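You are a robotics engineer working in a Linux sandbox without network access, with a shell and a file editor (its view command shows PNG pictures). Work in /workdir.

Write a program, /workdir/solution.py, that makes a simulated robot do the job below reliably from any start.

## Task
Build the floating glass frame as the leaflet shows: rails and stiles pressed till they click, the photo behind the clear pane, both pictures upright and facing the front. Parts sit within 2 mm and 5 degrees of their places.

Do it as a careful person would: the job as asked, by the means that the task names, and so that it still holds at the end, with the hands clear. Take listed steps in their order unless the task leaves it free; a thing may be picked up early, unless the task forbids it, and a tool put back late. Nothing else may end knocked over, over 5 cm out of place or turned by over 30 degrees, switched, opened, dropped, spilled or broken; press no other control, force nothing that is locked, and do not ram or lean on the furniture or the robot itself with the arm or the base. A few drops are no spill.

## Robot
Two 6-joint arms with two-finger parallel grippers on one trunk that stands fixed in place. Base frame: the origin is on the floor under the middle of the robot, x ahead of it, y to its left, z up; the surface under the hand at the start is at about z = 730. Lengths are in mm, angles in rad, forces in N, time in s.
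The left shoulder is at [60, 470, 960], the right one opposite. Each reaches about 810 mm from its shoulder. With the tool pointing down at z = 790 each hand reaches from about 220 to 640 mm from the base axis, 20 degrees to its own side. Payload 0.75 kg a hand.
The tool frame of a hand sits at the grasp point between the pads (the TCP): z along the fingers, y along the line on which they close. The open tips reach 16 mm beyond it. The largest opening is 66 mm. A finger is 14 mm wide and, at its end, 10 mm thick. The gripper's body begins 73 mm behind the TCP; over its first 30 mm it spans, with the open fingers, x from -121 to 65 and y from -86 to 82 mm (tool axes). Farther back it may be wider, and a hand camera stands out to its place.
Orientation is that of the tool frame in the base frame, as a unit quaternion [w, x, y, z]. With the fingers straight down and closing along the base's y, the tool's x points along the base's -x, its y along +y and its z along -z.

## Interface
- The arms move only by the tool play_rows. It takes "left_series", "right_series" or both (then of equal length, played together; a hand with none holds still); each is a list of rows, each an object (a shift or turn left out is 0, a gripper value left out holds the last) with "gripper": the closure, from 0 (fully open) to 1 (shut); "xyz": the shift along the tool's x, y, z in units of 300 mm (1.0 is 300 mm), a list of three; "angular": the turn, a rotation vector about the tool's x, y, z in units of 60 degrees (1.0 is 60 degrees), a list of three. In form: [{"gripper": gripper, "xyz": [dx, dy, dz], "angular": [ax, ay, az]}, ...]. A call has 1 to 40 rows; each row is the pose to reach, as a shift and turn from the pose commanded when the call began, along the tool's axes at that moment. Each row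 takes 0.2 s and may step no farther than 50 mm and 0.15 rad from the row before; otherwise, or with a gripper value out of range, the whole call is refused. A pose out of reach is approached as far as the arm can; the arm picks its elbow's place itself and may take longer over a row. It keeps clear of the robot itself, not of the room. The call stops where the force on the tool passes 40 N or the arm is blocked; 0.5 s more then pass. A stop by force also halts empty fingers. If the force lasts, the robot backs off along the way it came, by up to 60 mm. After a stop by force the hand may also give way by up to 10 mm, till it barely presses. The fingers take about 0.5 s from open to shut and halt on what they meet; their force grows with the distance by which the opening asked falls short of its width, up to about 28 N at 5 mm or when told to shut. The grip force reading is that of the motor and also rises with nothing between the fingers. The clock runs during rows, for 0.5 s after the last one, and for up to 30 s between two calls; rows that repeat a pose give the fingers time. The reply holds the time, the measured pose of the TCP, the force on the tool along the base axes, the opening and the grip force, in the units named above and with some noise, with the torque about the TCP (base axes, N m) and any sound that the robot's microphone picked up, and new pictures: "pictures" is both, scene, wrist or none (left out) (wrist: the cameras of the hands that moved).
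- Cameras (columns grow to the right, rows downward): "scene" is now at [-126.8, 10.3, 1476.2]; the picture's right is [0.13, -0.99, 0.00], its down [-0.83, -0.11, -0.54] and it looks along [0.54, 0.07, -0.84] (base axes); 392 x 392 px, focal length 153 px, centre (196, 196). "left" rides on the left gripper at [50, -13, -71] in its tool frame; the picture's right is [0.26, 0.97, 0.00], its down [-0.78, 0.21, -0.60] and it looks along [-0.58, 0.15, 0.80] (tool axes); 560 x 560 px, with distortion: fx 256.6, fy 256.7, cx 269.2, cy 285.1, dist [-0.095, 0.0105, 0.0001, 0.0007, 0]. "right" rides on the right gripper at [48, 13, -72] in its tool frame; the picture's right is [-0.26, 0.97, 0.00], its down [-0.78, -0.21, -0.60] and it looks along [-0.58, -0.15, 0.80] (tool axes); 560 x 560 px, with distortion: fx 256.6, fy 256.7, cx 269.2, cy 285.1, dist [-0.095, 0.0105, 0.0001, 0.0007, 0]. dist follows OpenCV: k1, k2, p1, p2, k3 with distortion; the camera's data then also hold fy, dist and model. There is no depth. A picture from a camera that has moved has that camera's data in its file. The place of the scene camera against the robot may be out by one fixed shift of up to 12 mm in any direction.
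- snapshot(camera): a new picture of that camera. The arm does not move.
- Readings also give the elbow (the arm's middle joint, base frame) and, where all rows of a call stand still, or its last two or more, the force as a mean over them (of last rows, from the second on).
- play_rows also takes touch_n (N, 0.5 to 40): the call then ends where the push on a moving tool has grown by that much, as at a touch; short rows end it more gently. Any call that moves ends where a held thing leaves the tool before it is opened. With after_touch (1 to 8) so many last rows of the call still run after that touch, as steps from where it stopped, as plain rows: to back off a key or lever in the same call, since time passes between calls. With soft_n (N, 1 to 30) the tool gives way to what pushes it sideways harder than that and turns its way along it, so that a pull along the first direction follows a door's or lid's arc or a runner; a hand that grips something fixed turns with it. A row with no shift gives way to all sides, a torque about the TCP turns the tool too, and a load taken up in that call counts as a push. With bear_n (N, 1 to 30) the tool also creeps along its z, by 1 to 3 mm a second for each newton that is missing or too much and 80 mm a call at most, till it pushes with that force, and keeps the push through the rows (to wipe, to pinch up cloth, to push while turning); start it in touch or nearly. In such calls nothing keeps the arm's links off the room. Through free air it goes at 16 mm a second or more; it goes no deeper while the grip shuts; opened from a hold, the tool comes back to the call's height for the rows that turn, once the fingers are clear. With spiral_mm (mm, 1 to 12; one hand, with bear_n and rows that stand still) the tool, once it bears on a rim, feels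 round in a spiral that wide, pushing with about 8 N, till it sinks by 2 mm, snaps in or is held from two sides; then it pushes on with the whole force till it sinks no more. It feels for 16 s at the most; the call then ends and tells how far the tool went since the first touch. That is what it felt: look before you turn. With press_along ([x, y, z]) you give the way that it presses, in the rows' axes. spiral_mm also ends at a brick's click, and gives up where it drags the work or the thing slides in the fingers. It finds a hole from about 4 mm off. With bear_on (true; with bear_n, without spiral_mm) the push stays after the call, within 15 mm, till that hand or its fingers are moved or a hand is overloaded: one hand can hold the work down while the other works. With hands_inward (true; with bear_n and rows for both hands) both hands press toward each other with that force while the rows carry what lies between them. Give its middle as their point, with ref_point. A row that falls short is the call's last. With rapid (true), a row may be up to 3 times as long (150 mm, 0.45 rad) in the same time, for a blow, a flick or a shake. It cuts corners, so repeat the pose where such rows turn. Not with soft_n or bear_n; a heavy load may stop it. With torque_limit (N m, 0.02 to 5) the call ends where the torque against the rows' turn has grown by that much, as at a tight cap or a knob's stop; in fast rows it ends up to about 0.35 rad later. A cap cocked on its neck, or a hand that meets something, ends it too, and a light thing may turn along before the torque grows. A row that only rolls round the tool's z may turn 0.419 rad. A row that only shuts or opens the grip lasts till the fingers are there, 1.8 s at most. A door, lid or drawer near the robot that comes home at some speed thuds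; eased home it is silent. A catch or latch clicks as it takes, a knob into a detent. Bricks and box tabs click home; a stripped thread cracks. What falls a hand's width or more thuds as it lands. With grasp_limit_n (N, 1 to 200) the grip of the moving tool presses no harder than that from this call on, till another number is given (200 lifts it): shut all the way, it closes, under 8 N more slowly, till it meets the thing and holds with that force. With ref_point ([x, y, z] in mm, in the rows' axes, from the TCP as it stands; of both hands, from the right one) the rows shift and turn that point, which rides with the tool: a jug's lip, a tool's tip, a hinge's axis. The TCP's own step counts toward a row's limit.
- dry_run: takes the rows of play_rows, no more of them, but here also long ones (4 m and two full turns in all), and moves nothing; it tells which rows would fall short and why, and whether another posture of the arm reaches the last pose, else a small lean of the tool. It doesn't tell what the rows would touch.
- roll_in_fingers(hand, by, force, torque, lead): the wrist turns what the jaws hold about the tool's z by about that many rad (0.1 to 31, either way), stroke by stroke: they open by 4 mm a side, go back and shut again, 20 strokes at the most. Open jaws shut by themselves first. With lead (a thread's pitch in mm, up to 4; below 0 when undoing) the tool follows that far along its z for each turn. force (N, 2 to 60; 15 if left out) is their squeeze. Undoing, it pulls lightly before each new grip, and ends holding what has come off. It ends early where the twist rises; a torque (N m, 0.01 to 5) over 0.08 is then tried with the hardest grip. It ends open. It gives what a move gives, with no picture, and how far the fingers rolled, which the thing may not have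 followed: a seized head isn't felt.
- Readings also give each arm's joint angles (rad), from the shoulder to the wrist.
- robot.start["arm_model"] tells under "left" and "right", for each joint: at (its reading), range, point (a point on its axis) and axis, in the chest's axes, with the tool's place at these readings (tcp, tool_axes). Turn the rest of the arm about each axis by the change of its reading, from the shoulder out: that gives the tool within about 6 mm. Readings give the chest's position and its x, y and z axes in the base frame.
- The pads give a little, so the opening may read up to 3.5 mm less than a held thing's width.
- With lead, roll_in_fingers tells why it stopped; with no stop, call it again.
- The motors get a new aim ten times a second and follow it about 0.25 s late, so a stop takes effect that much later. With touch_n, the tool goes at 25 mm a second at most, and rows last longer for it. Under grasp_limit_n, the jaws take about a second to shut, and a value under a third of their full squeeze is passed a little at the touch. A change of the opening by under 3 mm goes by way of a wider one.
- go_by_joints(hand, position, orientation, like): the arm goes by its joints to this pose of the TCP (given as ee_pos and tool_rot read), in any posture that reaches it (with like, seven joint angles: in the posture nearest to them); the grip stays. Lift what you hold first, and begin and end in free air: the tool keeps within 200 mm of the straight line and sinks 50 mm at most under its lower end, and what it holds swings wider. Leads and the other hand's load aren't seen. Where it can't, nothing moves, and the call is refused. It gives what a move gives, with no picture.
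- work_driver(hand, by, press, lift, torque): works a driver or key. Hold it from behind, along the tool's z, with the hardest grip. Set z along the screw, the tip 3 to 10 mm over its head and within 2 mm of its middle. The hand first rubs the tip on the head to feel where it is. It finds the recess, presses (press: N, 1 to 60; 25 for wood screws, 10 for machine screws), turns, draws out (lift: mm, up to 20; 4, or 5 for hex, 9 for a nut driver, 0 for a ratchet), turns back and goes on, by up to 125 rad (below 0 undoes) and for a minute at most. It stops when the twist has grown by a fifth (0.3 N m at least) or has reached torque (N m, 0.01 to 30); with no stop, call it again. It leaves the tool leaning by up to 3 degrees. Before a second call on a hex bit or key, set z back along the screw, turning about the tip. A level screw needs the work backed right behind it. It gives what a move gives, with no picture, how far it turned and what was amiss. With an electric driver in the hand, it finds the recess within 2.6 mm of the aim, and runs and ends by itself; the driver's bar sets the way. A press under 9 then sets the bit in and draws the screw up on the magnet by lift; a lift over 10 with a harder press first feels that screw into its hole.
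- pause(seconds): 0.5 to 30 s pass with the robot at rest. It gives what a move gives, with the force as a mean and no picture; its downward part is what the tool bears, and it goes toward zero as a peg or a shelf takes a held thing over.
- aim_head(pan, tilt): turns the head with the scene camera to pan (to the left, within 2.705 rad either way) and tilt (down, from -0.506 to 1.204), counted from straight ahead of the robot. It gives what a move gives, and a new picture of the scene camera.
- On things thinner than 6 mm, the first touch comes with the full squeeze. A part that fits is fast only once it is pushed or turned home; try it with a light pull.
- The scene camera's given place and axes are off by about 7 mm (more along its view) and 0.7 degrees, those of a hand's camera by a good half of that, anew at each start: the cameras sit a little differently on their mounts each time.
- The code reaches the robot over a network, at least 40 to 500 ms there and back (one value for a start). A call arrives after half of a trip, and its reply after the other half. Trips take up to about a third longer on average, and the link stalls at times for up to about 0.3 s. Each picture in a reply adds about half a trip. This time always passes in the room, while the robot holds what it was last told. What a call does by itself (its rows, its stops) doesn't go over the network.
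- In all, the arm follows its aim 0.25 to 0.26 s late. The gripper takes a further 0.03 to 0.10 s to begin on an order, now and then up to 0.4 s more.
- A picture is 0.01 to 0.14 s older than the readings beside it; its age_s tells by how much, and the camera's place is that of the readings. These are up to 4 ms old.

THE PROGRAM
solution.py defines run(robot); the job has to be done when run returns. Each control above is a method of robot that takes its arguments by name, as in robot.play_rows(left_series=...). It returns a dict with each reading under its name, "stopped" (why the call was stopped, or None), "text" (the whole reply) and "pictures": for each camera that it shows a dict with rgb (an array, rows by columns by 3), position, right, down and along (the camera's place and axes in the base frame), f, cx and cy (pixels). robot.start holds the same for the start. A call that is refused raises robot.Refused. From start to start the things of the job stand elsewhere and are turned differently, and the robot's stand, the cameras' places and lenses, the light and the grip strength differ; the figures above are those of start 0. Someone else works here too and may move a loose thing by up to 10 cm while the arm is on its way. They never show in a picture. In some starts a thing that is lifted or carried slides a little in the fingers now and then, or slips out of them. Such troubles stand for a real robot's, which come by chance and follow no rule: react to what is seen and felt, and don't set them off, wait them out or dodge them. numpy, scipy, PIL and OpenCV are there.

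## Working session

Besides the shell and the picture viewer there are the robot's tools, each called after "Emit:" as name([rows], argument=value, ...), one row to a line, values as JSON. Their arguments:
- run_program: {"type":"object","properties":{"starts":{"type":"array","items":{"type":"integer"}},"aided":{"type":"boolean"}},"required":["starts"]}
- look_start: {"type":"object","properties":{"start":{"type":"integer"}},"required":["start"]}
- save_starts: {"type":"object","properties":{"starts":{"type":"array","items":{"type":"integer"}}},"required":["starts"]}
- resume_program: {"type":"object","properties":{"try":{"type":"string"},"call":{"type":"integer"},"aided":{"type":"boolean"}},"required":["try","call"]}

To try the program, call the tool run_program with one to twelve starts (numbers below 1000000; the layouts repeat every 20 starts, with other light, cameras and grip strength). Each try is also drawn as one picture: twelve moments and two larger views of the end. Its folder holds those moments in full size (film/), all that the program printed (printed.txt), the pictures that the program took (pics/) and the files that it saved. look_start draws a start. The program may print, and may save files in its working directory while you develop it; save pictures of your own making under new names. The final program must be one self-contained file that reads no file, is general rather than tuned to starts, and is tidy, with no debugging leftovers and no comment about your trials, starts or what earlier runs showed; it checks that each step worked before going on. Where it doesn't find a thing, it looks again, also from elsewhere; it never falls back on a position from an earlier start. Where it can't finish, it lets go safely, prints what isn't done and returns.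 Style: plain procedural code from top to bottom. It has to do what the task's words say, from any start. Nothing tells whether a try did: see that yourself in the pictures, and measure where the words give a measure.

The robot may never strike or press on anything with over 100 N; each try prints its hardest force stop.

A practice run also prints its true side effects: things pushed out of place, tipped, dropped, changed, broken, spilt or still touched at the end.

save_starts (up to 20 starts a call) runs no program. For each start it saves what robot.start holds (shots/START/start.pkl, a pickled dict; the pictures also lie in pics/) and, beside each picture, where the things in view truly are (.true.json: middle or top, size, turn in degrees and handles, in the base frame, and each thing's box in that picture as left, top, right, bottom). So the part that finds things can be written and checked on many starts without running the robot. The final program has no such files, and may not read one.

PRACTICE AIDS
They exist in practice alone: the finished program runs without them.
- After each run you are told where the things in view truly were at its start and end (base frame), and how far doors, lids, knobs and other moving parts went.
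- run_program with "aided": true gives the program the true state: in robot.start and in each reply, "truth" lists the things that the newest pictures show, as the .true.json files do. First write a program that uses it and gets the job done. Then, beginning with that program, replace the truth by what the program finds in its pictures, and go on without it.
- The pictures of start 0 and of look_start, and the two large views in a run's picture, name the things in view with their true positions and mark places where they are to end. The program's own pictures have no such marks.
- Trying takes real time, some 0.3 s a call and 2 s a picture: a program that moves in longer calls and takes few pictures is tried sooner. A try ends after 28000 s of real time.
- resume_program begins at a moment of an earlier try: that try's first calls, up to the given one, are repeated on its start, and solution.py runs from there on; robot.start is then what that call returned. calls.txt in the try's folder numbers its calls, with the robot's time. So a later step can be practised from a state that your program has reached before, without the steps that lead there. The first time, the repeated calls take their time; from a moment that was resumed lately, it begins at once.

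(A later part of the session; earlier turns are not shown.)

```bash
cd /workdir && cat src/5see.py
```

```text
# ---------------------------------------------------------------- looking


def calibrate_camera(hand, picture):
    """Where the camera truly sits on the hand, from the two fingers in its picture."""
    fingers = [node(shift(y=side * ARM[hand]["opening"] / 2), form=finger_shape(side)) for side in (-1, 1)]
    s = -1 if hand == "left" else 1
    axes = {"right": [-s * .256, .967, 0], "down": [-.776, -s * .205, -.598], "along": [-.577, -s * .153, .802]}
    camera = node(camera_pose({"position": [48.4, s * 12.9, -72.1], **axes}), spread((5, 5, 7), .3))
    best_fit([make_view(picture, camera)], fingers, [camera], lambda c: c[:, 0].sum() > .75 * c[:, 1].sum(),
             (1, 1, 1, 1.3, 1.3, 1.6))
    ARM[hand]["camera"] = node(camera["T"], parent=ARM[hand]["tool"])
    ARM[hand]["view"] = make_view(picture, ARM[hand]["camera"])


def robot_nodes():
    """The robot, as things that hide others."""
    nodes = [node(np.eye(4), form=shape([(s, HAND) for s in surroundings()[:4]]))]
    for hand, arm in ARM.items():
        links = [apply(inv(tool(hand)), solid) for solid in arm_solids(hand, arm["q"])[:2]]
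        nodes.append(node(np.eye(4), None, arm["tool"],
                          shape([(s, HAND) for s in hand_solids(arm["opening"], 1.5) + links])))
    return nodes


def on_table(mm, degrees, T=np.eye(4)):
    """Covariance of the pose of a thing that may slide and turn on the table."""
    return spread((mm, mm, .01), (.002, .002, degrees), T)


def loosen(name, mm, degrees):
    """Allow for a thing having moved: anyhow in a hand, else on the table, along with what it stands in."""
    if holder(name):
        THING[name]["cov"] = THING[name]["cov"] + spread(mm, degrees)
    else:
        base = chain(THING[name])[0]
        base["cov"] = base["cov"] + on_table(mm, degrees, base["T"])


def lodge(thing, parent, home, mm, degrees):
    """Let a thing stand in a stand or a seat, which keeps it within some mm and degrees of a pose on its parent."""
    slack = spread(mm, degrees)
    thing.update(T=home, cov=slack, parent=parent, home=home, slack=slack)
    return thing


def in_stand(name, board):
    return lodge(node(None, form=SHAPES[name]), board, shift(*STANDS[name], 4) @ turn(Y, -1.2), (.7, 1, .3), (.1, .7, .3))


def age(name):
    """Trust a thing's pose a little less than after the last look; a lodged thing is drawn to its home."""
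    thing = THING[name]
    if holder(name) or thing["parent"] is None:
        loosen(name, *((.3, .3) if holder(name) else (.02, .01) if name == "plinth" else (.3, .15)))
    else:
        thing["T"] = thing["home"] @ from_twist(.8 * twist(inv(thing["home"]) @ thing["T"]))
        thing["cov"] = .64 * thing["cov"] + .36 * thing["slack"]


def shows(count, share=.45):
    """Whether enough of a thing's expected edge points were found, also of those that tell its place lengthwise."""
    return count[0] >= max(15, .5 * count[1]) and count[3] >= min(share * count[4] - 3, 20)


def merit(counts):
    return 3 * counts[:, 0].sum() - 2 * counts[:, 1].sum()


def snapshots(hands):
    for hand in hands:
        ARM[hand]["view"] = make_view(call("snapshot", camera=hand)["pictures"][hand], ARM[hand]["camera"])
    return [ARM[hand]["view"] for hand in hands]


def interpret(views, wanted=()):
    """Fit arms and things to the views. Returns, by name, the found and the expected edge points of each thing."""
    names = list(THING)
    before = {name: save([THING[name]]) for name in names}
    for name in names:
        age(name)
    priors = {hand: predict_tool(hand) for hand in HANDS}
    free = [ARM[hand]["tool"] for hand in HANDS] + list(THING.values())

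    def good(counts):
        return shows(counts.sum(0)) and all(shows(counts[names.index(name)]) for name in wanted)

    counts = best_fit(views, list(THING.values()) + robot_nodes(), free, good, (1, 1.5, 2.5, 4))
    for name, count in zip(names, counts):
        near = min(apart(where(view["node"]), where(THING[name]))[0] for view in views) < 380
        if not (shows(count) and (near or name in [*wanted, "board"])):
            restore(before[name])
    for hand in HANDS:
        if shows(counts.sum(0)) and counts[:, 0].sum() > 60:
            learn_arm(hand, *priors[hand])
        take_reading(hand)
    return dict(zip(names, counts))


def look(hands, wanted=()):
    """Take new pictures with these hands. Returns whether they show the wanted things where they were expected."""
    counts = interpret(snapshots(hands), wanted)
    return all(shows(counts[name]) for name in wanted)


def dark_patches(view, hiding, region, size, patch, colour, count, least):
    """Poses of the rectangles of a given size that stand out darkest in a colour in a level region, best first."""
    cell = 4
    xs, ys = (np.arange(-s / 2, s / 2, cell) for s in size)
    grid = np.stack([*np.meshgrid(xs, ys, indexing="ij"), np.zeros((len(xs), len(ys)))], axis=2)
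    points = apply(region, grid.reshape(-1, 3))
    pixels = project(view, apply(inv(where(view["node"])), points)).reshape(len(xs), len(ys), 2).astype(np.float32)
    light = cv2.remap(np.log(view["image"]) @ np.float32(colour), pixels, None, cv2.INTER_LINEAR)
    seen = in_sight(view, hiding, points).reshape(light.shape)
    if seen.sum() < 100:
        return []
    light[~seen] = np.median(light[seen])
    half = int(np.hypot(*patch) / 2 + 24) // cell
    offsets = np.stack(np.mgrid[-half:half + 1, -half:half + 1], axis=2) * cell
    yaws, scores = np.arange(-90, 90, 5), []
    for yaw in yaws:
        local = offsets @ turn(Z, yaw)[:2, :2]
        beyond = (np.abs(local) - np.divide(patch, 2)).max(2)
        rim = (beyond > 6) & (beyond < 22)
        inside, *sides = (cv2.filter2D(light, -1, (m / m.sum()).astype(np.float32))
                          for m in (beyond < 0, rim & (local[..., 0] > 0), rim & (local[..., 0] < 0)))
        scores.append((np.min(sides, axis=0) + np.mean(sides, axis=0)) / 2 - inside)
    best, turned = np.max(scores, axis=0), np.argmax(scores, axis=0)
    found = []
    while len(found) < count and best.max() > least:
        at = np.unravel_index(best.argmax(), best.shape)
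        T = pose(grid[at]) @ turn(Z, yaws[turned[at]])
        found.append(region @ T)
        best[(np.abs(apply(inv(T), grid)[..., :2]) < np.multiply(patch, .8) + 6).all(2)] = 0
    return found


def find_kit(view):
    """Find the plinth and the board with its stands in a view of the scene camera."""
    hiding, top, tries = robot_nodes(), BOARD_TOP + PLINTH_HEIGHT, []
    for T in dark_patches(view, hiding, shift(520, 0, top), (640, 1000), (110, 220), (-1, 2.5, -1), 3, .1) * 2:
        kit = {"plinth": node(T, spread((8, 8, 6), (.3, .3, 3)), form=SHAPES["plinth"])}
        kit["board"] = node(shift(-50, 0, -PLINTH_HEIGHT), spread((15, 15, .1), (0, 0, 1.5)), kit["plinth"],
                            SHAPES["board"])
        kit.update({name: in_stand(name, kit["board"]) for name in STANDS})
        counts = fit([view], list(kit.values()) + hiding, [kit["plinth"], kit["board"]])
        tries.append((merit(counts), shows(counts[0]), kit))
    _, found, kit = max(tries, key=lambda t: t[0], default=(0, False, None))
    if found:
        kit["plinth"].update(T=levelled(kit["plinth"]["T"], shift(z=top)), cov=on_table(.05, .02))
        kit["board"].update(T=levelled(where(kit["board"]), shift(z=BOARD_TOP)), parent=None, cov=on_table(6, 1))
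        THING.update(kit)
    return found


def black_patches(view):
    """Where a view shows what may be rails or stiles lying on the board, other than those that are known."""
    region, hiding = where(THING["board"]) @ shift(z=14), list(THING.values()) + robot_nodes()
    known = body([s for name in THING if name != "board" for s in bulk(name)] + bulk("board")[1:])[0]
    return [T for T in dark_patches(view, hiding, region, (360, 810), (30, 134), (1, .5, -.5), 6, .45)
            if distance(T[None, :3, 3], known) > 20]


def end_misfit(view, stile, others):
    """How badly the colours around a stile's two ends agree with a drawing of its tenon and dowel (a logarithm)."""
    camera, misfit = where(view["node"]), 0
    grid = np.mgrid[-16:17, -16:17].reshape(2, -1).T
    for end in apply(where(stile), [[0, 0, -3], [0, 0, STILE_LENGTH + 3]]):
        points = end + grid @ camera[:3, :2].T
        pixels = project(view, apply(inv(camera), points)).astype(np.float32)
        _, material, normal, _ = cast([stile] + others, camera[:3, 3], unit(points - camera[:3, 3]))
        pale, black = material == PALE, np.isin(material, (BLACK, HOLLOW))
        drawing = np.c_[pale, black, pale * normal[:, 2], black * normal[:, 2]].reshape(33, 33, 4)
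        terms = np.c_[cv2.GaussianBlur(drawing, (0, 0), 1).reshape(-1, 4), grid, np.ones(len(grid))]
        used, errors = in_picture(view, pixels) & (pale | black | (material == BOARD)), []
        for nudge in itertools.product((-1, -.5, 0, .5, 1), repeat=2):
            colour = np.log(cv2.remap(view["image"], pixels[None] + np.float32(nudge), None, cv2.INTER_LINEAR)[0, used])
            hue = colour - .9 * colour.mean(1, keepdims=True)
            errors.append(np.sum((terms[used] @ np.linalg.lstsq(terms[used], hue, rcond=None)[0] - hue) ** 2))
        misfit += np.log(min(errors) / (used.sum() + 1) + 1e-6)
    return misfit


def right_way_round(view, stile):
    """How much better a view agrees with a stile as it is thought to lie than with its ends exchanged."""
    others = [thing for thing in THING.values() if thing is not stile] + robot_nodes()
    return end_misfit(view, node(where(stile) @ END_FOR_END, form=STILE), others) - end_misfit(view, stile, others)


def lay(view, others, patch, form, lie=np.eye(4)):
    """A black part fitted to a patch on the board, starting from several turns, and the counts of its edge points."""
    tries = []
    for yaw in (0, -6, 6, 0):
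        T = patch @ shift(z=-14) @ turn(Z, yaw) @ lie
        part = node(T, spread((6, 6, .4), (.3, .3, 3), T), form=form)
        count = fit([view], [part] + others, [part])[0] + 1e-3
        tries.append((merit(count[None]), node(levelled(part["T"], T), on_table(1, .5, part["T"]), form=form), count))
        if count[0] > .9 * count[1]:
            break
    return max(tries, key=lambda t: t[0])[1:]


def identify(view, patch):
    """Which of the unknown black parts lies at a patch: its name and node, or None where the view leaves a doubt."""
    others = list(THING.values()) + robot_nodes()
    if in_sight(view, others, apply(patch, box(-10, 10, -74, 74, 0, 10))).sum() < 7:
        return None
    if "bottom rail" not in THING:
        rail, (found, _, possible, _, _) = lay(view, others, patch, SHAPES["bottom rail"])
        if found > max(80, .8 * possible):
            return "bottom rail", rail
        if found > .65 * possible and all(name in THING for name in STILES):
            return None
    for name in [name for name in STILES if name not in THING][:1]:
        for lie, enough in zip(STILE_LIES, (.15, .15, .22, .22)):
            stile, (found, expected, *_) = lay(view, others, patch, STILE, lie)
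            if found > .88 * expected and right_way_round(view, stile) > enough:
                return name, stile
    if "top rail" not in THING and all(name in THING for name in STILES):    # it has no marks of its own
        rail, (found, expected, *_) = lay(view, others, patch, SHAPES["top rail"])
        if found > max(50, .8 * expected):
            return "top rail", rail
    return None


def view_from(hand, T):
    """The view that the hand's camera would have with the tool at T, and the hand that would be in it."""
    base = node(T, spread(2, .7))
    return ({**ARM[hand]["view"], "node": node(ARM[hand]["camera"]["T"], parent=base)},
            node(np.eye(4), None, base, ARM[hand]["open hand"]))


def go_and_face(hand, spot, distances, worth, extra=()):
    """Take an empty hand to where its camera gets the view of a spot that is worth the most."""
    if ARM[hand]["opening"] < 60:
        set_grip(hand, 66)
    mover, world = body(carried(hand)), obstacles(hand, extra=extra)
    candidates = []
    for _ in range(4000):
        T = pose(spot) @ aim(RNG.uniform(-180, 180), RNG.uniform(0, 85), RNG.uniform(-180, 180))
        candidates.append(posture(hand, T @ shift(RNG.uniform(-10, 60), 0, -RNG.uniform(*distances))))
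    candidates = [q for q in candidates if q is not None]
    candidates.sort(key=lambda q: way_length(q, ARM[hand]["q"]) * RNG.uniform(.3, 1))
    free = list(itertools.islice((q for q in candidates if clearance(hand, q, mover, world) > 30), 70))
    if not free:
        raise Trouble(f"the {hand} hand finds no place to look from")
    scores = [worth(*view_from(hand, frames(ARM[hand]["geometry"], q)[-1])) - way_length(q, ARM[hand]["q"]) / 5000
              for q in free]
    travel(hand, free[int(np.argmax(scores))])


def overlook(hand, patch):
    """Go to where the hand's camera shows a patch of the board whole, with what lies around it and the plinth."""
    spot = patch[:3, 3]
    whole = apply(patch, RNG.uniform(-1, 1, (80, 3)) * [28, 95, 14])
    area = spot + RNG.uniform(-1, 1, (80, 3)) * [100, 130, 0]
    anchor = apply(where(THING["plinth"]), SHAPES["plinth"]["points"][::12] * [1, 1, 0])
    hiding = list(THING.values()) + robot_nodes()[2 - HANDS.index(hand):][:1]

    def worth(view, own_hand):
        steep = -unit(spot - where(view["node"])[:3, 3])[2]
        shares = [in_sight(view, hiding + [own_hand], points).mean() for points in (whole, area, anchor)]
        return np.dot(shares, [3, 1, .4]) + steep

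    go_and_face(hand, spot, (170, 260), worth)


def search_board(hints=()):
    """Find the rails and stiles that are not known, looking closely at one dark patch after the other."""
    hands = [hand for hand in HANDS if not held(hand)]
    hints = [*hints, *black_patches(scene_view())]
    for attempt in range(14):
        if all(name in THING for name in RAILS + STILES):
            return
        board = where(THING["board"])
        hint = hints.pop(0) if hints else board @ shift(RNG.uniform(-110, 20), (250, -250, 0)[attempt % 3], 14)
        hand = min(hands, key=lambda h: apart(SHOULDERS[h], hint)[0])
        overlook(hand, hint)
        view, = snapshots([hand])
        interpret([view])
        patches = black_patches(view)
        for patch in patches + patches[::-1]:
            hints = [T for T in hints if apart(T, patch)[0] > 35]
            if any(apart(patch, pose(bulk(name)[0].mean(0)))[0] < 30 for name in THING):
                continue
            part = apart(where(view["node"]), patch)[0] < 400 and identify(view, patch)
            if part:
                THING.update([part])
            else:
                hints.append(patch)
    raise Trouble("not all rails and stiles are to be found")


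def scene_view():
    picture = call("snapshot", camera="scene")["pictures"]["scene"]
    return make_view(picture, node(camera_pose(picture)))


def find_plinth():
    """Find the plinth again, with what stands on it, by fitting it to the scene camera's picture from many places."""
    view, plinth, tries = scene_view(), THING["plinth"], []
    things, last = [thing for thing in THING.values() if chain(thing)[0] is plinth], plinth["T"]
    hiding = [THING[name] for name in STANDS if chain(THING[name])[0] is not plinth] + robot_nodes()
    for x, y in itertools.product(range(-100, 101, 25), repeat=2):
        if np.hypot(x, y) < 115:
            plinth.update(T=shift(x, y) @ last, cov=spread((9, 9, 6), (.3, .3, 4)))
            counts = fit([view], things + hiding, [plinth])
            tries.append((merit(counts[:len(things)]), levelled(plinth["T"], last)))
    plinth.update(T=max(tries, key=lambda t: t[0])[1], cov=on_table(4, 1.5))


def get_bearings(robot):
    """Calibrate the cameras and find every part."""
    ROBOT.update(robot=robot, clicks=0, setbacks=0)
    THING.clear()
    for hand in HANDS:
        ARM[hand] = {"errors": np.zeros(30), "doubt": np.diag(ARM_DOUBT ** 2), "tool": node(np.eye(4)),
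                     "side": np.zeros(6), "open hand": shape([(s, HAND) for s in hand_solids(66, 1.5)])}
    note_readings(robot.start)
    for hand in HANDS:
        ARM[hand]["command"] = ARM[hand]["read"] + lead(hand, ARM[hand]["read"], np.zeros(6))
        calibrate_camera(hand, robot.start["pictures"][hand])
    view = make_view(robot.start["pictures"]["scene"], node(camera_pose(robot.start["pictures"]["scene"])))
    for pan, tilt in ((0, 1), (.3, .85), (-.3, .85), (0, .7)):
        if find_kit(view):
            return search_board()
        for hand in HANDS:
            travel(hand, RESTING[hand])
        call("aim_head", pan=pan, tilt=tilt)
        view = scene_view()
    raise Trouble("the plinth is not to be seen")
```

```bash
cd /workdir && cat dev/dbg2.py; cat dev/t16.py; cat dev/t9.py; cat lg lr lq ph
```

```text
# ======== DEBUG HARNESS (not part of the solution)
import sys, pickle, time, io, os, traceback
np.set_printoptions(precision=2, suppress=True, linewidth=220)
DBG = {'n': 0, 'rgb': {}, 't0': time.time(), 't': 0, 'off': False}
def tw(T):
    d = twist(T); return np.r_[d[:3], np.degrees(d[3:])].round(2)
def sd(n):
    d = np.sqrt(np.diag(n['cov'])); return np.r_[d[:3], np.degrees(d[3:])].round(2)
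LOGF = None
def P(*a):
    global LOGF
    if LOGF is None: LOGF = sys.stdout if DBG['off'] else open('log.txt', 'w')
    print('[%d %.0fs]' % (DBG['n'], DBG['t']), *a, file=LOGF, flush=True)
_make_view = make_view
def make_view(picture, camera_node):
    v = _make_view(picture, camera_node); v['call'] = DBG['n']
    DBG['rgb'][id(v['image'])] = (v['image'], cv2.imencode('.png', picture['rgb'])[1])
    for k in list(DBG['rgb'])[:-8]:
        if not any(a.get('view', {}).get('image') is DBG['rgb'][k][0] for a in ARM.values()): del DBG['rgb'][k]
    return v
class _Pk(pickle.Pickler):
    def persistent_id(self, o):
        if isinstance(o, dict) and 'tangents' in o:
            for k, s in SHAPES.items():
                if s is o: return ('s', k)
        if isinstance(o, np.ndarray) and id(o) in DBG['rgb']: return ('i', DBG['rgb'][id(o)][1].tobytes())
class _Up(pickle.Unpickler):
    def persistent_load(self, p):
        if p[0] == 's': return SHAPES[p[1]]
        b = np.frombuffer(p[1], np.uint8); im = cv2.GaussianBlur(cv2.imdecode(b, 1).astype(np.float32), (0, 0), .5) + 12
        DBG['rgb'][id(im)] = (im, b); return im
def dump(tag, **extra):
    if DBG['off']: return
    with open('%s_%03d.pkl' % (tag, DBG['n']), 'wb') as f:
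        _Pk(f).dump({'ARM': ARM, 'THING': THING, 'n': DBG['n'], 'JOB': {k: v for k, v in ROBOT.items() if k != 'robot'}, **extra})
def load(path):
    DBG['rgb'].clear()
    d = _Up(open(path, 'rb')).load()
    ARM.clear(); ARM.update(d['ARM']); THING.clear(); THING.update(d['THING']); ROBOT.update(d['JOB']); DBG['n'] = d['n']
    return d
_call = call
def call(control, **a):
    if DBG['t'] > DBG.get('cap', 1e9): raise Cap()
    r = _call(control, **a); DBG['n'] += 1; DBG['t'] = r.get('t', DBG['t']); DBG['key'] = keyof(r)
    if control == 'snapshot' and 'heard' in r['text']: P('SNAPSHOT', r['text'])
    if control != 'snapshot':
        hs = [h for h in HANDS if h + '_series' in a] or [a.get('hand', 'left')]; h = hs[0]
        extra = [l for l in r['text'].split('\n') if not l.startswith(('left_', 'right_', 'chest', 'head', 't:')) and 'joints allow' not in l]
        P('   ', h[0], len(a.get(h + '_series', [])), [k for k in a if 'series' not in k] or '', 'at', tool(h)[:3, 3], 'F', r[h + '_contact_force'], 'op', r[h + '_opening'], r['stopped'] or '', extra or '', {k: r[k] for k in r if 'sound' in k} or '')
    return r
_play = play
def play(hand, postures, *a, **k):
    r = _play(hand, postures, *a, **k); G = frames(ARM[hand]['geometry'], postures[-1])[-1]
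    P('        miss', tool(hand)[:3, 3] - G[:3, 3], np.degrees(twist(tool(hand) @ inv(G))[3:]), 'dq', np.degrees(ARM[hand]['q'] - postures[-1]), 'side', ARM[hand]['side'].astype(int))
    return r
_interpret = interpret
def interpret(views, wanted=(), **k):
    hands = [h for h in HANDS if any(v is ARM[h]['view'] for v in views)]
    dump('look', hands=hands, wanted=wanted, k=k)
    T0 = {h: tool(h) for h in HANDS}; W0 = {n: t['T'] for n, t in THING.items()}; t = time.process_time()
    c = _interpret(views, wanted, **k)
    P('LOOK', hands, wanted, '%.1fs' % (time.process_time() - t), ' '.join('%s %d/%d' % (n[:6], *v[:2]) + ('(%d/%d)' % (*v[3:],) if n in wanted else '') for n, v in c.items() if v[1]))
    for h in hands: P('      innov', h[0], tw(inv(T0[h]) @ tool(h)), 'sd', sd(ARM[h]['tool']))
    for n, th in THING.items():
        m = apart(W0[n], th['T'])
        if n in wanted or m[0] > 1 or m[1] > 1: P('      ', n, 'moved', tw(inv(W0[n]) @ th['T']), 'at', tw(inv(where(THING['plinth'])) @ where(th)), 'sd', sd(th))
    dump('seen', hands=hands)
    return c
def checkpoint(label):
    if DBG['off']: return
    dump('state'); open('states.txt','a').write('%d %s %s\n' % (DBG['n'], DBG.get('key'), label)); P('CHECKPOINT', label)
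def keyof(r):
    return '%.1f' % r['t'] if 'left_ee_pos' in r else '/'.join('%.0f' % x for x in list(r['pictures'].values())[0]['position'])
def resume(robot):
    if robot.start.get('t', 1) < .5: return None
    best = None
    for l in open('/workdir/resume.txt').read().splitlines():
        r, n = l.split()[:2]; n = int(n)
        f = [f for f in ('/workdir/runs/%s/%s_%03d.pkl' % (r, k, n) for k in ('state', 'seen')) if os.path.exists(f)][0]
        load(f); s = robot.start
        if 'left_ee_pos' in s: d = sum(np.linalg.norm(frames(nominal(h), ARM[h]['read'])[-1][:3, 3] - s[h + '_ee_pos']) for h in HANDS)
        else: d = sum(np.linalg.norm((frames(nominal(h), ARM[h]['read'])[-1] @ ARM[h]['camera']['T'])[:3, 3] - p['position']) for h, p in s['pictures'].items())
        if best is None or d < best[0]: best = d, f
    load(best[1]); ROBOT['robot'] = robot; P('RESUMED', best); print('RESUMED', best)
    return best[1]
def rel(name):
    T = inv(where(THING['plinth']) @ PLACES[name]) @ where(THING[name])
    return tw(T @ turn(Z, 180) if T[0, 0] < 0 else T)
_plan = plan
def plan(name):
    t = time.process_time(); r = _plan(name)
    P('PLAN', name, r[0], 'cost %.1f' % r[1][0], 'pad', (r[1][1] @ PAD)[:3, 3], 'dir', r[1][1][:3, 2], 'camx', r[1][1][:3, 0], 'stop', None if r[2] is None else tw(inv(where(THING['plinth'])) @ r[2]), '%.1fs' % (time.process_time() - t))
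    return r
_law = look_at_work
def look_at_work(name, *a, **k):
    _law(name, *a, **k); o = foot_offsets(name) if 'goal' in THING[name] else np.zeros((4, 3))
    T = inv(seat(name)) @ inv(where(THING['plinth'])) @ where(THING[name]); R = seat(name)[:3, :3]
    P('REL', name, 'low', o[0].round(1), 'z', o[1:, 2].round(1), 'rot', (R @ tw(T)[3:]).round(1), 'seat', (seat(name) - THING[name]['goal'])[:3, 3].round(1), 'plinth', where(THING['plinth'])[:2, 3].round(1))
class Cap(BaseException): pass
def guarded(f):
    def run(robot):
        try: f(robot)
        except (Exception, Cap): P(traceback.format_exc()); print(traceback.format_exc()[-300:])
        P('END real %.0f s, cpu %.0f s' % (time.time() - DBG['t0'], time.process_time()))
    return run
def traced(f):
    def g(hand, name, *a):
        P('BEGIN', f.__name__, name, *a[:1]); r = f(hand, name, *a); P('RESULT', f.__name__, name, r); return r
    return g
enter, push_home, let_go, carry_over, probe = map(traced, (enter, push_home, let_go, carry_over, probe))
def FO(name):
    o = foot_offsets(name); return 'low', o[0].round(1), 'high', o[3].round(1)
_hover, _press, _glide, _to = hover, press, glide, top_offset
def hover(hand, name, *a):
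    n = DBG['n']; r = _hover(hand, name, *a); P('HOVER', name, DBG['n'] - n, 'moves', *FO(name)); return r
def press(hand, name, *a):
    _press(hand, name, *a); P('FOOT', *FO(name))
def glide(hand, goal, pace=12., touching=False):
    _glide(hand, goal, pace, touching)
    for name in held(hand):
        if touching and 'goal' in THING[name]: P('FOOT', *FO(name))
def top_offset(name):
    r = _to(name); P('TOP', round(r, 1)); return r
_fit_in = fit_in
def fit_in(hand, name):
    checkpoint('held '+name); return _fit_in(hand, name)
_install = install
def install(name):
    DBG['cap'] = DBG['t'] + DBG.get('allow', 420)
    if THING[name]['parent'] is not THING['plinth']: _install(name)
    P('DONE', name, rel(name), 'clicks', ROBOT['clicks']); checkpoint('in ' + name); DBG['cap'] = 1e9
_print = print
def print(*a, **k):
    _print(*a, **k)
    if 'file' not in k and not DBG['off']: P('PRINT', *a)


# ---- practice: panes
PANEV = {'photo pane': [dict(inset=(1.75, 2.5), lean=(0, 8)), dict(inset=(1.75, 1.5), lean=(0, 5))],
         'clear pane': [dict(push=(.8, 1.2, 0)), dict(push=(1.4, 1.2, 0))]}
_enter3 = enter
def enter(hand, name):
    if name not in PANES: return _enter3(hand, name)
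    for k in range(3):
        DBG['k'] = DBG.get('k', int(ARM['left']['camera']['T'][0, 3] * 100)) + 1
        TACTICS[name].update(PANEV[name][DBG['k'] % 2]); p0 = where(THING['plinth'])[:2, 3]; c0 = DBG['n']
        ok = _enter3(hand, name)
        P('STAT', name, DBG['k'] % 2, hand, 'ok', int(ok), 'calls', DBG['n'] - c0, 'drag', (where(THING['plinth'])[:2, 3] - p0).round(1))
        DBG[name] = DBG.get(name, 0) + 1
        if DBG[name] > 2: return ok
        ease_off(hand); glide(hand, shift(z=ENTRY[name] + 14 - foot_offsets(name)[0, 2]) @ tool(hand), 5); look_at_work(name)
DBG['allow'] = 450
run = guarded(run)
_gb = get_bearings
def get_bearings(robot):
    if resume(robot) is None:
        _gb(robot); checkpoint('found')
run = guarded(run)
#!/bin/bash
# lg RUN from to [pattern-to-drop]
awk -v a=$2 -v b=$3 '/^\[[0-9]+ /{n=substr($1,2)+0} n>=a&&n<=b' runs/$1/log.txt | sed 's/  */ /g; s/\[ /[/g; s/ \]/]/g' | grep -v -E "${4:-XXXX}" | cut -c1-${W:-230}
#!/bin/bash
# lr RUN from to : compact view
./lg $1 $2 $3 'miss \[|innov|moved|LOOK|BEGIN' | sed -E 's/ sd \[[^]]*\]//; s/ op [0-9.]+//; s/ [0-9]+s\]/]/; s/REL [a-z]+ [a-z]+/  R/; s/ at \[[^]]*\]//; s/plinth \[([-0-9.]+) ([-0-9.]+) ?[-0-9.]*\]/p \1 \2/; s/ F \[([-0-9.]+), ([-0-9.]+), ([-0-9.]+)\]/ F \1 \2 \3/; s/(HOVER|RESULT [a-z_]+) (photo pane|clear pane|top rail|bottom rail|first stile|second stile|backdrop)/\1/; s/ \(.low., array\(//; s/ seat \[0. 0. 0.\]//' | awk '/^\[[0-9]+\] [lr] /{printf "%s", $0; next} {sub(/^\[[0-9]+\] +/," "); print}' | cut -c1-${W:-260}
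#!/bin/bash
# lq RUN from to : very compact view
W=2000 ./lr $1 $2 $3 | sed -E 's/(\[[0-9]+\] [lr] [0-9]+ F [-0-9.]+ [-0-9.]+ [-0-9.]+ )+ HOVER/ HOVER/; s/ seat \[[^]]*\]//; s/ p [-0-9.]+ [-0-9.]+//; s/out of reach, approached as far as the arm can//' | grep -v "HOVER 0" | cut -c1-${W:-170}
#!/bin/bash
# ph RUN PART : call range of a part
grep -E "(BEGIN carry_over|DONE) $2" runs/$1/log.txt | sed -E 's/^\[([0-9]+) .*(BEGIN|DONE).*/\1\2/' | tr '\n' ' '; echo
```

```bash
cd /workdir && ./ph 026_start86 backdrop; ./lg 026_start86 430 530 'innov|LOOK' | cut -c1-200
```

```text
421BEGIN 538DONE 
[430 867s] photo pane moved [1.49 -0.75 0.26 0.36 0.93 0.14] at [-24.13 -0.83 12.45 0.25 1.3 0.18] sd [0.44 0.27 0.32 0.15 0.23 0.21]
[430 867s] backdrop moved [0.22 0.35 0.25 0.1 -0.06 0.] at [34.68 -3.01 11.58 -3.91 0.27 0.26] sd [0.22 0.29 0.29 0.11 0.06 0.1]
[430 867s] REL backdrop low [-1.9 -3.2 19.4] z [19.5 31.7 31.7] rot [-3.9 0.3 0.3] seat [0. 0. 0.] plinth [522.1 100.9]
[431 870s] l 3 at [558.54 121.09 982.36] F [-3.4, 2.4, -1.7] op 4.3 
[431 870s] miss [0.26 -0.03 5.15] [-0.19 -0.12 -0.15] dq [0.06 -0.04 -0.83 -0.04 0.68 -0.24] side [0 0 0 0 0 0]
[432 871s] l 4 at [557.91 121.89 973.29] F [3.5, -0.9, 1.2] op 4.3 
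[432 871s] miss [-0.37 0.78 -3.92] [0.18 -0.03 0.12] dq [-0. -0.17 0.97 0.06 -0.69 0.36] side [0 0 0 0 0 0]
[433 872s] l 4 at [558.86 120.66 980.09] F [4.8, -1.5, 0.4] op 4.3 
[433 872s] miss [0.57 -0.46 2.88] [-0.19 -0.16 0.22] dq [-0.01 -0.12 -0.25 -0.03 -0.02 -0.28] side [0 0 0 0 0 0]
[434 874s] l 3 at [556.39 121.32 976.18] F [2.9, -1.0, -0.3] op 4.3 
[434 874s] miss [-1.89 0.2 -1.04] [-0.03 0.31 -0.37] dq [0.02 -0.08 0.36 -0.24 0.23 0.34] side [0 0 0 0 0 0]
[435 875s] l 3 at [559.33 120.85 979.81] F [-7.4, 3.6, -2.9] op 4.3 
[435 875s] miss [1.05 -0.27 2.59] [0.02 -0.22 0.06] dq [-0.02 0.1 -0.68 0.2 0.27 -0.31] side [0 0 0 0 0 0]
[436 876s] l 3 at [559.26 120.73 978.22] F [5.5, -3.3, -0.1] op 4.3 
[436 876s] miss [0.98 -0.39 1.01] [-0.09 -0.27 0.17] dq [-0.02 -0.02 -0.11 0.05 -0.23 -0.07] side [0 0 0 0 0 0]
[437 877s] l 3 at [557.86 121.42 977.16] F [6.7, -3.2, 0.4] op 4.3 
[437 877s] miss [-0.43 0.3 -0.06] [0.16 0.03 -0.2] dq [-0.01 0.04 -0.12 0.13 0.25 0.04] side [0 0 0 0 0 0]
[437 877s] HOVER backdrop 7 moves low [-0.3 -3.1 19.1] high [-0.9 -2.7 31.2]
[439 877s] backdrop moved [0.4 0.78 -0.32 0.41 -0.14 -0.04] at [35.78 -2.43 10.34 -3.39 -0.13 -0.22] sd [0.21 0.25 0.26 0.09 0.05 0.1]
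[439 877s] REL backdrop low [-0.1 -2.6 19.] z [19. 29.7 29.7] rot [-3.4 -0.1 -0.2] seat [0. 0. 0.] plinth [522.2 100.9]
[439 877s] HOVER backdrop 0 moves low [-0.1 -2.6 19.] high [-0.8 -2.3 29.7]
[439 877s] BEGIN probe backdrop
[440 880s] l 7 at [558. 121.7 971.68] F [5.0, -2.6, 0.8] op 4.3 
[440 880s] miss [-0.51 -0.18 1.76] [-0.19 0.11 -0.19] dq [0.04 -0.01 -0.24 -0.21 0.37 0.04] side [0 0 0 0 0 0]
[440 880s] FOOT low [-0.7 -4.9 13.] high [-1.3 -4.4 26.2]
[441 882s] l 5 at [558.03 121.67 966.5] F [0.9, -0.3, -0.1] op 4.3 
[441 882s] miss [-0.48 -0.21 -1.96] [0.06 0.16 -0.28] dq [-0.01 0.23 -0.06 -0.06 0.17 0.22] side [0 0 0 0 0 0]
[441 882s] FOOT low [-0.8 -4. 8.1] high [-1.6 -3.5 20.5]
[441 882s] RESULT probe backdrop True
[442 885s] l 15 at [558.07 114.69 956.26] F [-6.5, 2.1, -0.5] op 4.3 
[442 885s] FOOT low [-1.7 1.6 2.2] high [-2. 1.6 3.9]
[444 885s] photo pane moved [1.36 -0.38 -0.06 0.05 0.38 0.09] at [-22.2 -1.23 12.26 0.28 1.67 0.28] sd [0.56 0.33 0.37 0.17 0.35 0.27]
[444 885s] backdrop moved [1.48 -0.5 0.15 -0.4 -0.4 -0.03] at [35.86 1.38 -10.37 -1.01 0.1 -0.02] sd [0.28 0.39 0.32 0.11 0.07 0.11]
[444 885s] REL backdrop low [-0.3 1.4 2.] z [2. 5.2 5.2] rot [-1. 0.1 -0.] seat [0. 0. 0.] plinth [522.1 100.7]
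[444 885s] RESULT enter backdrop True
[444 885s] BEGIN push_home backdrop 4
[445 890s] l 9 at [558.86 111.6 955.34] F [-1.7, 0.5, 6.2] op 4.3 
[445 890s] FOOT low [0.9 0.1 1.5] high [1. 0.1 2.8]
[447 890s] photo pane moved [-0.36 -1.38 0.54 0.51 -1.48 0.] at [-22.54 -2.62 12.81 0.8 0.2 0.27] sd [0.57 0.29 0.37 0.16 0.3 0.28]
[447 890s] backdrop moved [-1.21 0.85 -0.37 0.25 0.32 0.09] at [36.17 1.69 -12.06 -0.12 0.19 0.05] sd [0.27 0.38 0.3 0.1 0.07 0.11]
[447 890s] REL backdrop low [-0.1 1.7 1.7] z [1.8 2.1 2.1] rot [-0.1 0.2 0.] seat [0. 0. 0.] plinth [522. 100.6]
[448 893s] l 4 at [558.74 111.1 955.25] F [1.0, 0.8, 8.2] op 4.3 
[448 893s] FOOT low [-0. 0.1 1.2] high [-0.3 0.1 2.1]
[450 893s] backdrop moved [-0.09 1.75 -0.11 0.43 0.03 -0.01] at [35.93 1.53 -12.45 0.1 0.22 -0.04] sd [0.27 0.38 0.28 0.1 0.07 0.1]
[450 893s] REL backdrop low [-0.3 1.5 1.4] z [1.4 1.7 1.7] rot [0.1 0.2 -0.] seat [0. 0. 0.] plinth [522. 100.8]
[450 893s] RESULT push_home backdrop True
[451 896s] l 3 at [558.95 111.07 955.34] F [-1.1, 1.0, 1.9] op 4.3 
[453 896s] backdrop moved [-0.04 0.54 -0.09 0.17 0.01 -0.03] at [36.04 1.57 -12.41 0.1 0.26 0.03] sd [0.26 0.37 0.28 0.1 0.07 0.1]
[453 896s] REL backdrop low [-0.1 1.6 1.4] z [1.4 1.7 1.8] rot [0.1 0.3 0.] seat [0. 0. 0.] plinth [521.9 100.7]
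[453 896s] TOP 0.8
[453 896s] BEGIN let_go backdrop
[454 898s] l 3 at [558.96 111.3 955.33] F [-1.7, 0.5, 0.8] op 4.3 
[455 899s] l 1 at [558.96 111.2 955.33] F [-2.1, -0.4, 0.1] op 22.4 
[456 901s] l 7 at [558.87 131.22 980.91] F [2.3, -1.1, -0.7] op 22.4 
[456 901s] miss [-0.15 -0.31 -2.9] [-0.21 0.41 -0.19] dq [0.09 0.35 -0. -0.42 0.09 0.27] side [0 0 0 0 0 0]
[458 901s] backdrop moved [-0.27 0.8 1.26 -0.01 1.9 0.11] at [35.93 0.8 -12.74 -0.01 1.9 0.11] sd [0.18 0.23 0.15 0.07 0.07 0.09]
[458 901s] RESULT let_go backdrop None
[458 901s] TOP 6.8
[459 903s] l 1 at [558.59 130.92 981.43] F [2.3, -1.9, -1.1] op 22.4 
[460 905s] l 4 at [565.53 130.16 986.25] F [-7.5, 3.1, -1.9] op 22.4 
[460 905s] miss [-0.18 -0.91 2.93] [-0.03 -0.24 0.32] dq [-0.14 -0.32 0.04 0.17 -0.21 -0.41] side [0 0 0 0 0 0]
[461 905s] backdrop moved [0.01 -0.07 -0.31 -0.05 0.02 0.07] at [35.93 0.74 -13.05 -0.06 1.91 0.18] sd [0.26 0.26 0.22 0.11 0.11 0.13]
[462 907s] l 4 at [566.56 126.03 975.17] F [4.1, -2.0, 1.9] op 22.4 
[462 907s] miss [1.06 0.37 0.32] [0.14 -0.11 -0.14] dq [0.04 0.36 -0.77 0.17 0.42 -0.05] side [0 0 0 0 0 0]
[463 909s] l 6 at [563.28 110.92 952.85] F [-5.5, 2.7, -1.6] op 22.4 
[463 909s] miss [-1.6 -0.21 -1.66] [0.04 0.09 0.16] dq [-0.1 -0.48 1.19 -0.03 -0.66 0.12] side [0 0 0 0 0 0]
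[464 909s] backdrop moved [0. 0. 0. 0. 0. 0.] at [35.93 0.74 -13.05 -0.06 1.91 0.18] sd [0.26 0.26 0.22 0.11 0.11 0.13]
[465 914s] l 1 at [563.56 110.72 953.81] F [-7.8, 3.6, -0.5] op 4.6 
[466 916s] l 3 at [563.56 110.72 953.91] F [-5.1, 2.3, -1.1] op 4.6 
[468 916s] backdrop moved [-0.12 0.09 0.59 0.07 -0.3 -0.27] at [35.7 1.46 -11.91 0.02 1.63 0.16] sd [0.28 0.4 0.35 0.11 0.07 0.12]
[468 916s] REL backdrop low [-0.2 1.5 2.] z [2.1 2.1 2.2] rot [0. 1.6 0.2] seat [0. 0. 0.] plinth [522. 100.8]
[468 916s] TOP 5.6
[469 920s] l 6 at [560.11 111.38 953.86] F [8.7, -5.0, 4.3] op 4.6 
[469 920s] miss [1.72 1.66 1.02] [-0.07 -0.23 -0.01] dq [0.22 0.03 -0.22 -0.01 0.09 0.22] side [0 0 0 0 0 0]
[469 920s] FOOT low [2.6 1.4 1.4] high [2.5 1.4 1.6]
[470 921s] l 3 at [560.01 111.38 953.96] F [3.3, -2.1, 0.3] op 4.6 
[472 921s] photo pane moved [0.33 -0.98 0.29 0.34 -0.41 0.07] at [-21.7 -2.97 12.76 0.94 -0.6 0.21] sd [0.52 0.29 0.38 0.16 0.28 0.28]
[472 921s] backdrop moved [-1.83 0.39 0.15 0.14 0.54 0.17] at [36.24 1.77 -12.32 0.01 0.5 0.19] sd [0.29 0.39 0.32 0.11 0.07 0.11]
[472 921s] REL backdrop low [0.3 1.8 1.6] z [1.7 1.7 1.7] rot [0. 0.5 0.2] seat [0. 0. 0.] plinth [521.9 100.7]
[472 921s] TOP 1.9
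[473 924s] l 4 at [559.73 111.14 953.83] F [5.0, -2.0, 0.7] op 4.6 
[473 924s] miss [1.51 1.33 1.15] [0.03 0.11 0.07] dq [0.19 0.27 -0.72 0.05 0.55 -0.22] side [0 0 0 0 0 0]
[473 924s] FOOT low [1.2 1.4 1.6] high [1. 1.4 1.7]
[474 925s] l 3 at [559.54 111.24 953.86] F [-1.5, 0.7, 0.3] op 4.6 
[476 925s] backdrop moved [-0.86 0.33 0.02 0.06 0.25 0.19] at [36.33 1.81 -12.36 0.04 0.34 0.19] sd [0.28 0.38 0.3 0.11 0.07 0.11]
[476 925s] REL backdrop low [0.4 1.8 1.6] z [1.6 1.7 1.7] rot [0. 0.3 0.2] seat [0. 0. 0.] plinth [522. 100.7]
[476 925s] TOP 1.4
[477 928s] l 4 at [558.86 111.27 953.82] F [5.7, -2.2, 1.5] op 4.6 
[477 928s] miss [0.61 1.64 1.15] [-0.04 -0. -0.04] dq [0.2 -0.07 -0.07 -0.07 0.23 0.14] side [0 0 0 0 0 0]
[477 928s] FOOT low [0.7 1.5 1.6] high [0.6 1.5 1.7]
[478 929s] l 3 at [558.75 111.27 953.9] F [2.2, -0.5, 0.3] op 4.6 
[480 929s] backdrop moved [-0.63 0.32 -0.06 0.05 0.18 0.11] at [36.36 1.67 -12.35 0.02 0.13 0.18] sd [0.27 0.38 0.29 0.1 0.07 0.11]
[480 929s] REL backdrop low [0.4 1.7 1.6] z [1.6 1.7 1.7] rot [0. 0.1 0.2] seat [0. 0. 0.] plinth [522. 100.7]
[480 929s] TOP 0.7
[480 929s] BEGIN let_go backdrop
[481 932s] l 3 at [558.84 111.15 954.08] F [1.6, -0.4, -0.6] op 4.6 
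[482 933s] l 1 at [558.33 111.06 956.52] F [-4.7, 2.2, -2.2] op 22.6 
[483 935s] l 7 at [559.71 132.59 983.1] F [8.0, -3.6, 0.8] op 22.6 
[483 935s] miss [1.41 0.89 -1.68] [-0.02 0.17 -0.38] dq [0.21 0.62 -0.79 -0.17 0.59 0.33] side [0 0 0 0 0 0]
[485 935s] photo pane moved [-1.3 0.8 -0.18 -0.24 -0.36 -0.11] at [-22.78 -2.15 12.53 0.64 -0.84 0.14] sd [0.57 0.32 0.39 0.17 0.35 0.29]
[485 935s] backdrop moved [-0.05 0.87 1.19 -0.1 -2.48 0.1] at [36.15 0.87 -12.81 -0.1 -2.48 0.1] sd [0.16 0.25 0.16 0.07 0.07 0.09]
[485 935s] RESULT let_go backdrop None
[485 935s] TOP -9.3
[486 936s] l 1 at [559.57 132.31 982.67] F [6.6, -3.2, 0.4] op 22.6 
[487 939s] l 8 at [547.15 131.59 987.09] F [2.2, -0.9, 1.6] op 22.6 
[487 939s] miss [-0.61 0.1 3.93] [-0.22 -0.43 0.09] dq [-0.02 -0.6 0.41 -0.04 -0.3 0.07] side [0 0 0 0 0 0]
[488 939s] backdrop moved [-0.05 -0.22 -0.31 0.04 -0.06 -0.] at [36.11 0.65 -13.12 -0.06 -2.53 0.1] sd [0.25 0.27 0.25 0.11 0.1 0.13]
[489 941s] l 4 at [547.49 124.35 977.53] F [-8.4, 3.5, -1.1] op 22.6 
[489 941s] miss [-0.37 -0.94 2.8] [-0.06 -0.02 0.06] dq [-0.1 -0.09 -0.35 0.08 0.25 -0.37] side [0 0 0 0 0 0]
[490 943s] l 6 at [549.3 111.32 950.5] F [-3.2, 1.6, -0.7] op 22.6 
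[490 943s] miss [0.51 0.54 -3.9] [0.11 0.11 -0.06] dq [0.07 0.3 0.16 -0.05 -0.2 0.29] side [0 0 0 0 0 0]
[491 943s] backdrop moved [-0.43 0.29 -0.31 -0.14 -0.06 0.43] at [35.69 0.93 -13.45 -0.22 -2.6 0.52] sd [0.41 0.69 0.62 0.32 0.21 0.17]
[491 943s] first stile moved [0.66 0.75 -0.13 0.29 0.03 -0.03] at [-27.33 57.33 17.15 -0.28 -0.05 179.17] sd [0.66 0.39 1.12 0.62 0.73 0.93]
[492 948s] l 3 at [547.94 111.14 952.59] F [4.5, -1.8, -0.4] op 22.6 
[492 948s] miss [-0.63 -0.21 -1.44] [-0.02 0.05 0.2] dq [-0.06 -0.13 0.52 -0.06 -0.44 -0.03] side [0 0 0 0 0 0]
[493 949s] l 1 at [547.63 110.94 952.79] F [2.4, -1.3, -0.2] op 4.3 
[494 950s] l 3 at [547.63 111.04 952.87] F [5.4, -2.0, 0.1] op 4.3 
[496 950s] backdrop moved [-0.17 0.75 1.33 0.34 -0.21 -0.33] at [36.26 1.59 -11.83 0.16 -2.96 0.23] sd [0.3 0.47 0.37 0.13 0.07 0.12]
[496 950s] second stile moved [0.01 -0.72 0.77 -0.41 -0.15 0.43] at [-25.71 -56.18 17.88 0.56 0.52 -179.28] sd [0.17 0.2 0.23 0.16 0.11 0.32]
[496 950s] REL backdrop low [0.4 1.6 1.8] z [2.1 2.3 2.5] rot [0.2 -3. 0.2] seat [0. 0. 0.] plinth [522.1 100.9]
[496 950s] TOP -11.0
[497 954s] l 8 at [558.02 110.16 954.02] F [-6.5, 2.5, -2.5] op 4.3 
[497 954s] miss [-0.28 0.2 2.43] [0.27 -0.11 -0.14] dq [-0.07 -0.06 -0.46 0.37 0.48 -0.26] side [0 0 0 0 0 0]
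[497 954s] FOOT low [-0.1 1.2 2.5] high [0.3 1.2 3.3]
[498 955s] l 3 at [558.12 110.36 954.05] F [-6.7, 3.6, -3.4] op 4.3 
[500 955s] photo pane moved [0.99 -0.49 -0.13 0.1 0.47 0.09] at [-21.46 -2.55 12.28 0.56 0.58 0.29] sd [0.61 0.51 0.7 0.31 0.52 0.43]
[500 955s] backdrop moved [-0.32 -0.14 -0.24 -0.05 0.08 0.22] at [35.94 1.46 -11. 0.23 0.03 -0.] sd [0.29 0.4 0.34 0.12 0.07 0.12]
[500 955s] REL backdrop low [-0.3 1.5 2.6] z [2.6 3.4 3.4] rot [0.2 0. 0.] seat [0. 0. 0.] plinth [522.2 100.8]
[500 955s] TOP -0.1
[500 955s] BEGIN let_go backdrop
[501 958s] l 3 at [558.37 110.63 954.45] F [-6.1, 2.1, -2.5] op 4.3 
[502 959s] l 1 at [558.15 110.55 957.05] F [-6.7, 2.1, -0.8] op 22.4 
[503 961s] l 7 at [558.53 130.26 984.66] F [8.7, -4.0, 1.0] op 22.4 
[503 961s] miss [0.31 -0.55 -0.93] [0.17 0.42 -0.2] dq [-0.01 0.68 -1.12 0.05 0.85 -0.33] side [0 0 0 0 0 0]
[505 961s] photo pane moved [-1.17 0.6 -0.1 -0.12 -0.67 -0.14] at [-22.64 -1.96 12.2 0.44 -0.09 0.15] sd [0.6 0.46 0.61 0.27 0.45 0.39]
[505 961s] backdrop moved [-0.51 0.59 0.13 -0.24 -1.26 0.09] at [35.69 0.59 -13.87 -0.24 -1.26 0.09] sd [0.18 0.29 0.18 0.09 0.09 0.11]
[505 961s] first stile moved [-0.33 -0.63 1.47 -0.49 -0.5 -0.13] at [-27. 57.95 18.62 0.49 -0.82 179.04] sd [0.32 0.27 0.56 0.28 0.23 0.65]
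[505 961s] RESULT let_go backdrop None
[505 961s] TOP -5.3
[506 963s] l 1 at [558.3 130.18 984.5] F [6.8, -4.0, 1.3] op 22.4 
[507 965s] l 4 at [552.36 133.68 979.49] F [9.3, -5.0, 1.0] op 22.4 
[507 965s] miss [-0.2 1.82 -2.67] [0.09 0.05 0.17] dq [0.13 -0.24 0.9 -0.03 -0.5 0.3] side [0 0 0 0 0 0]
[508 965s] backdrop moved [0.03 -0.04 -0.02 0.01 -1.51 0.11] at [35.72 0.55 -13.9 -0.23 -2.77 0.2] sd [0.21 0.3 0.27 0.11 0.1 0.13]
[509 968s] l 3 at [547.17 126.11 975.03] F [7.9, -3.9, 1.1] op 22.4 
[509 968s] miss [0.51 -0.04 1.2] [0.27 -0.17 -0.19] dq [-0.06 0.14 -0.58 0.38 0.4 -0.15] side [0 0 0 0 0 0]
[510 969s] l 6 at [546.07 110.64 956.26] F [-6.0, 3.2, -1.2] op 22.4 
[510 969s] miss [-1.64 -0.93 2.72] [-0.12 -0.03 -0.08] dq [-0.13 -0.36 0.17 -0.06 0.07 -0.1] side [0 0 0 0 0 0]
[511 969s] backdrop moved [-0.16 0.15 0.14 -0.07 -0.05 0.36] at [35.55 0.7 -13.76 -0.31 -2.82 0.56] sd [0.26 0.31 0.29 0.14 0.1 0.11]
[512 972s] l 3 at [547.56 110.42 954.33] F [0.5, -0.3, 0.2] op 22.4 
[512 972s] miss [-0.05 -1.48 0.66] [-0.13 -0.44 -0.21] dq [-0.15 -0.08 0.08 -0.03 -0.35 0.31] side [0 0 0 0 0 0]
[513 973s] l 1 at [547.57 110.41 954.25] F [0.6, -0.8, 0.3] op 4.3 
[514 974s] l 3 at [547.57 110.41 954.25] F [2.8, -1.2, 3.1] op 4.3 
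[516 974s] backdrop moved [0.47 0.56 0.99 0.29 -0.1 -0.17] at [36.34 1.59 -12.5 0.03 -2.96 0.22] sd [0.29 0.44 0.32 0.11 0.07 0.11]
[516 974s] REL backdrop low [0.5 1.6 1.3] z [1.4 1.6 1.7] rot [0. -3. 0.2] seat [0. 0. 0.] plinth [522. 100.8]
[516 974s] TOP -11.0
[517 979s] l 8 at [558.69 110.61 955.06] F [-7.4, 4.9, -0.1] op 4.3 
[517 979s] miss [0.59 1.72 1.28] [-0.13 0.08 0.19] dq [0.21 -0.18 0.14 -0.14 0.06 -0.] side [0 0 0 0 0 0]
[517 979s] FOOT low [0. 1.3 1.6] high [0.6 1.3 2.]
[518 980s] l 3 at [558.68 110.72 956.37] F [-5.6, 1.9, -0.8] op 4.3 
[520 980s] backdrop moved [-0.11 0.15 -0.28 0.12 0.02 0.09] at [35.95 1.16 -10.92 -0.11 0.26 0.38] sd [0.3 0.39 0.32 0.11 0.08 0.11]
[520 980s] REL backdrop low [-0.8 1.2 2.9] z [2.9 3.2 3.3] rot [-0.1 0.3 0.4] seat [0. 0. 0.] plinth [521.9 100.8]
[520 980s] TOP 0.7
[520 980s] BEGIN let_go backdrop
[521 983s] l 3 at [558.78 111.03 956.9] F [-7.1, 3.3, -2.9] op 4.3 
[522 984s] l 1 at [558.97 110.94 958.1] F [-6.2, 3.0, -1.8] op 22.7 
[523 986s] l 7 at [560.39 131.62 984.35] F [7.4, -2.7, 0.6] op 22.7 
[523 986s] miss [1.57 -0.04 -1.97] [-0.1 0.51 0.37] dq [0.12 0.6 -0.66 -0.18 0.27 -0.5] side [0 0 0 0 0 0]
[525 986s] backdrop moved [-0.3 0.33 1.22 -0.01 1.63 0.07] at [35.9 0.33 -12.78 -0.01 1.63 0.07] sd [0.18 0.25 0.17 0.07 0.07 0.09]
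[525 986s] RESULT let_go backdrop None
[525 986s] TOP 5.8
[526 989s] l 1 at [560.17 131.37 984.4] F [6.6, -3.3, 0.5] op 22.7 
[527 990s] l 4 at [564.55 131.02 986.04] F [2.5, -1.1, 0.4] op 22.7 
[527 990s] miss [0.18 0.37 2.62] [-0.09 -0.24 -0.24] dq [0.06 -0.05 -0.38 -0.02 0.31 0.16] side [0 0 0 0 0 0]
[528 990s] backdrop moved [0.03 0.1 -0.34 -0.08 0.06 0.04] at [35.93 0.43 -13.13 -0.09 1.69 0.11] sd [0.26 0.26 0.22 0.11 0.11 0.13]
[529 993s] l 4 at [564. 125.91 978.9] F [-9.0, 3.7, -1.4] op 22.7 
[529 993s] miss [-0.41 0.63 4.01] [-0.09 -0.26 0.03] dq [0.03 -0.47 0.14 0.03 0.05 -0.03] side [0 0 0 0 0 0]
[530 995s] l 7 at [564.01 111.47 952.75] F [-7.2, 4.1, -1.8] op 22.7 
[530 995s] miss [0.13 0.72 -1.8] [0.14 0.02 0.03] dq [0.03 -0. 0.3 0.09 -0.18 0.13] side [0 0 0 0 0 0]
```

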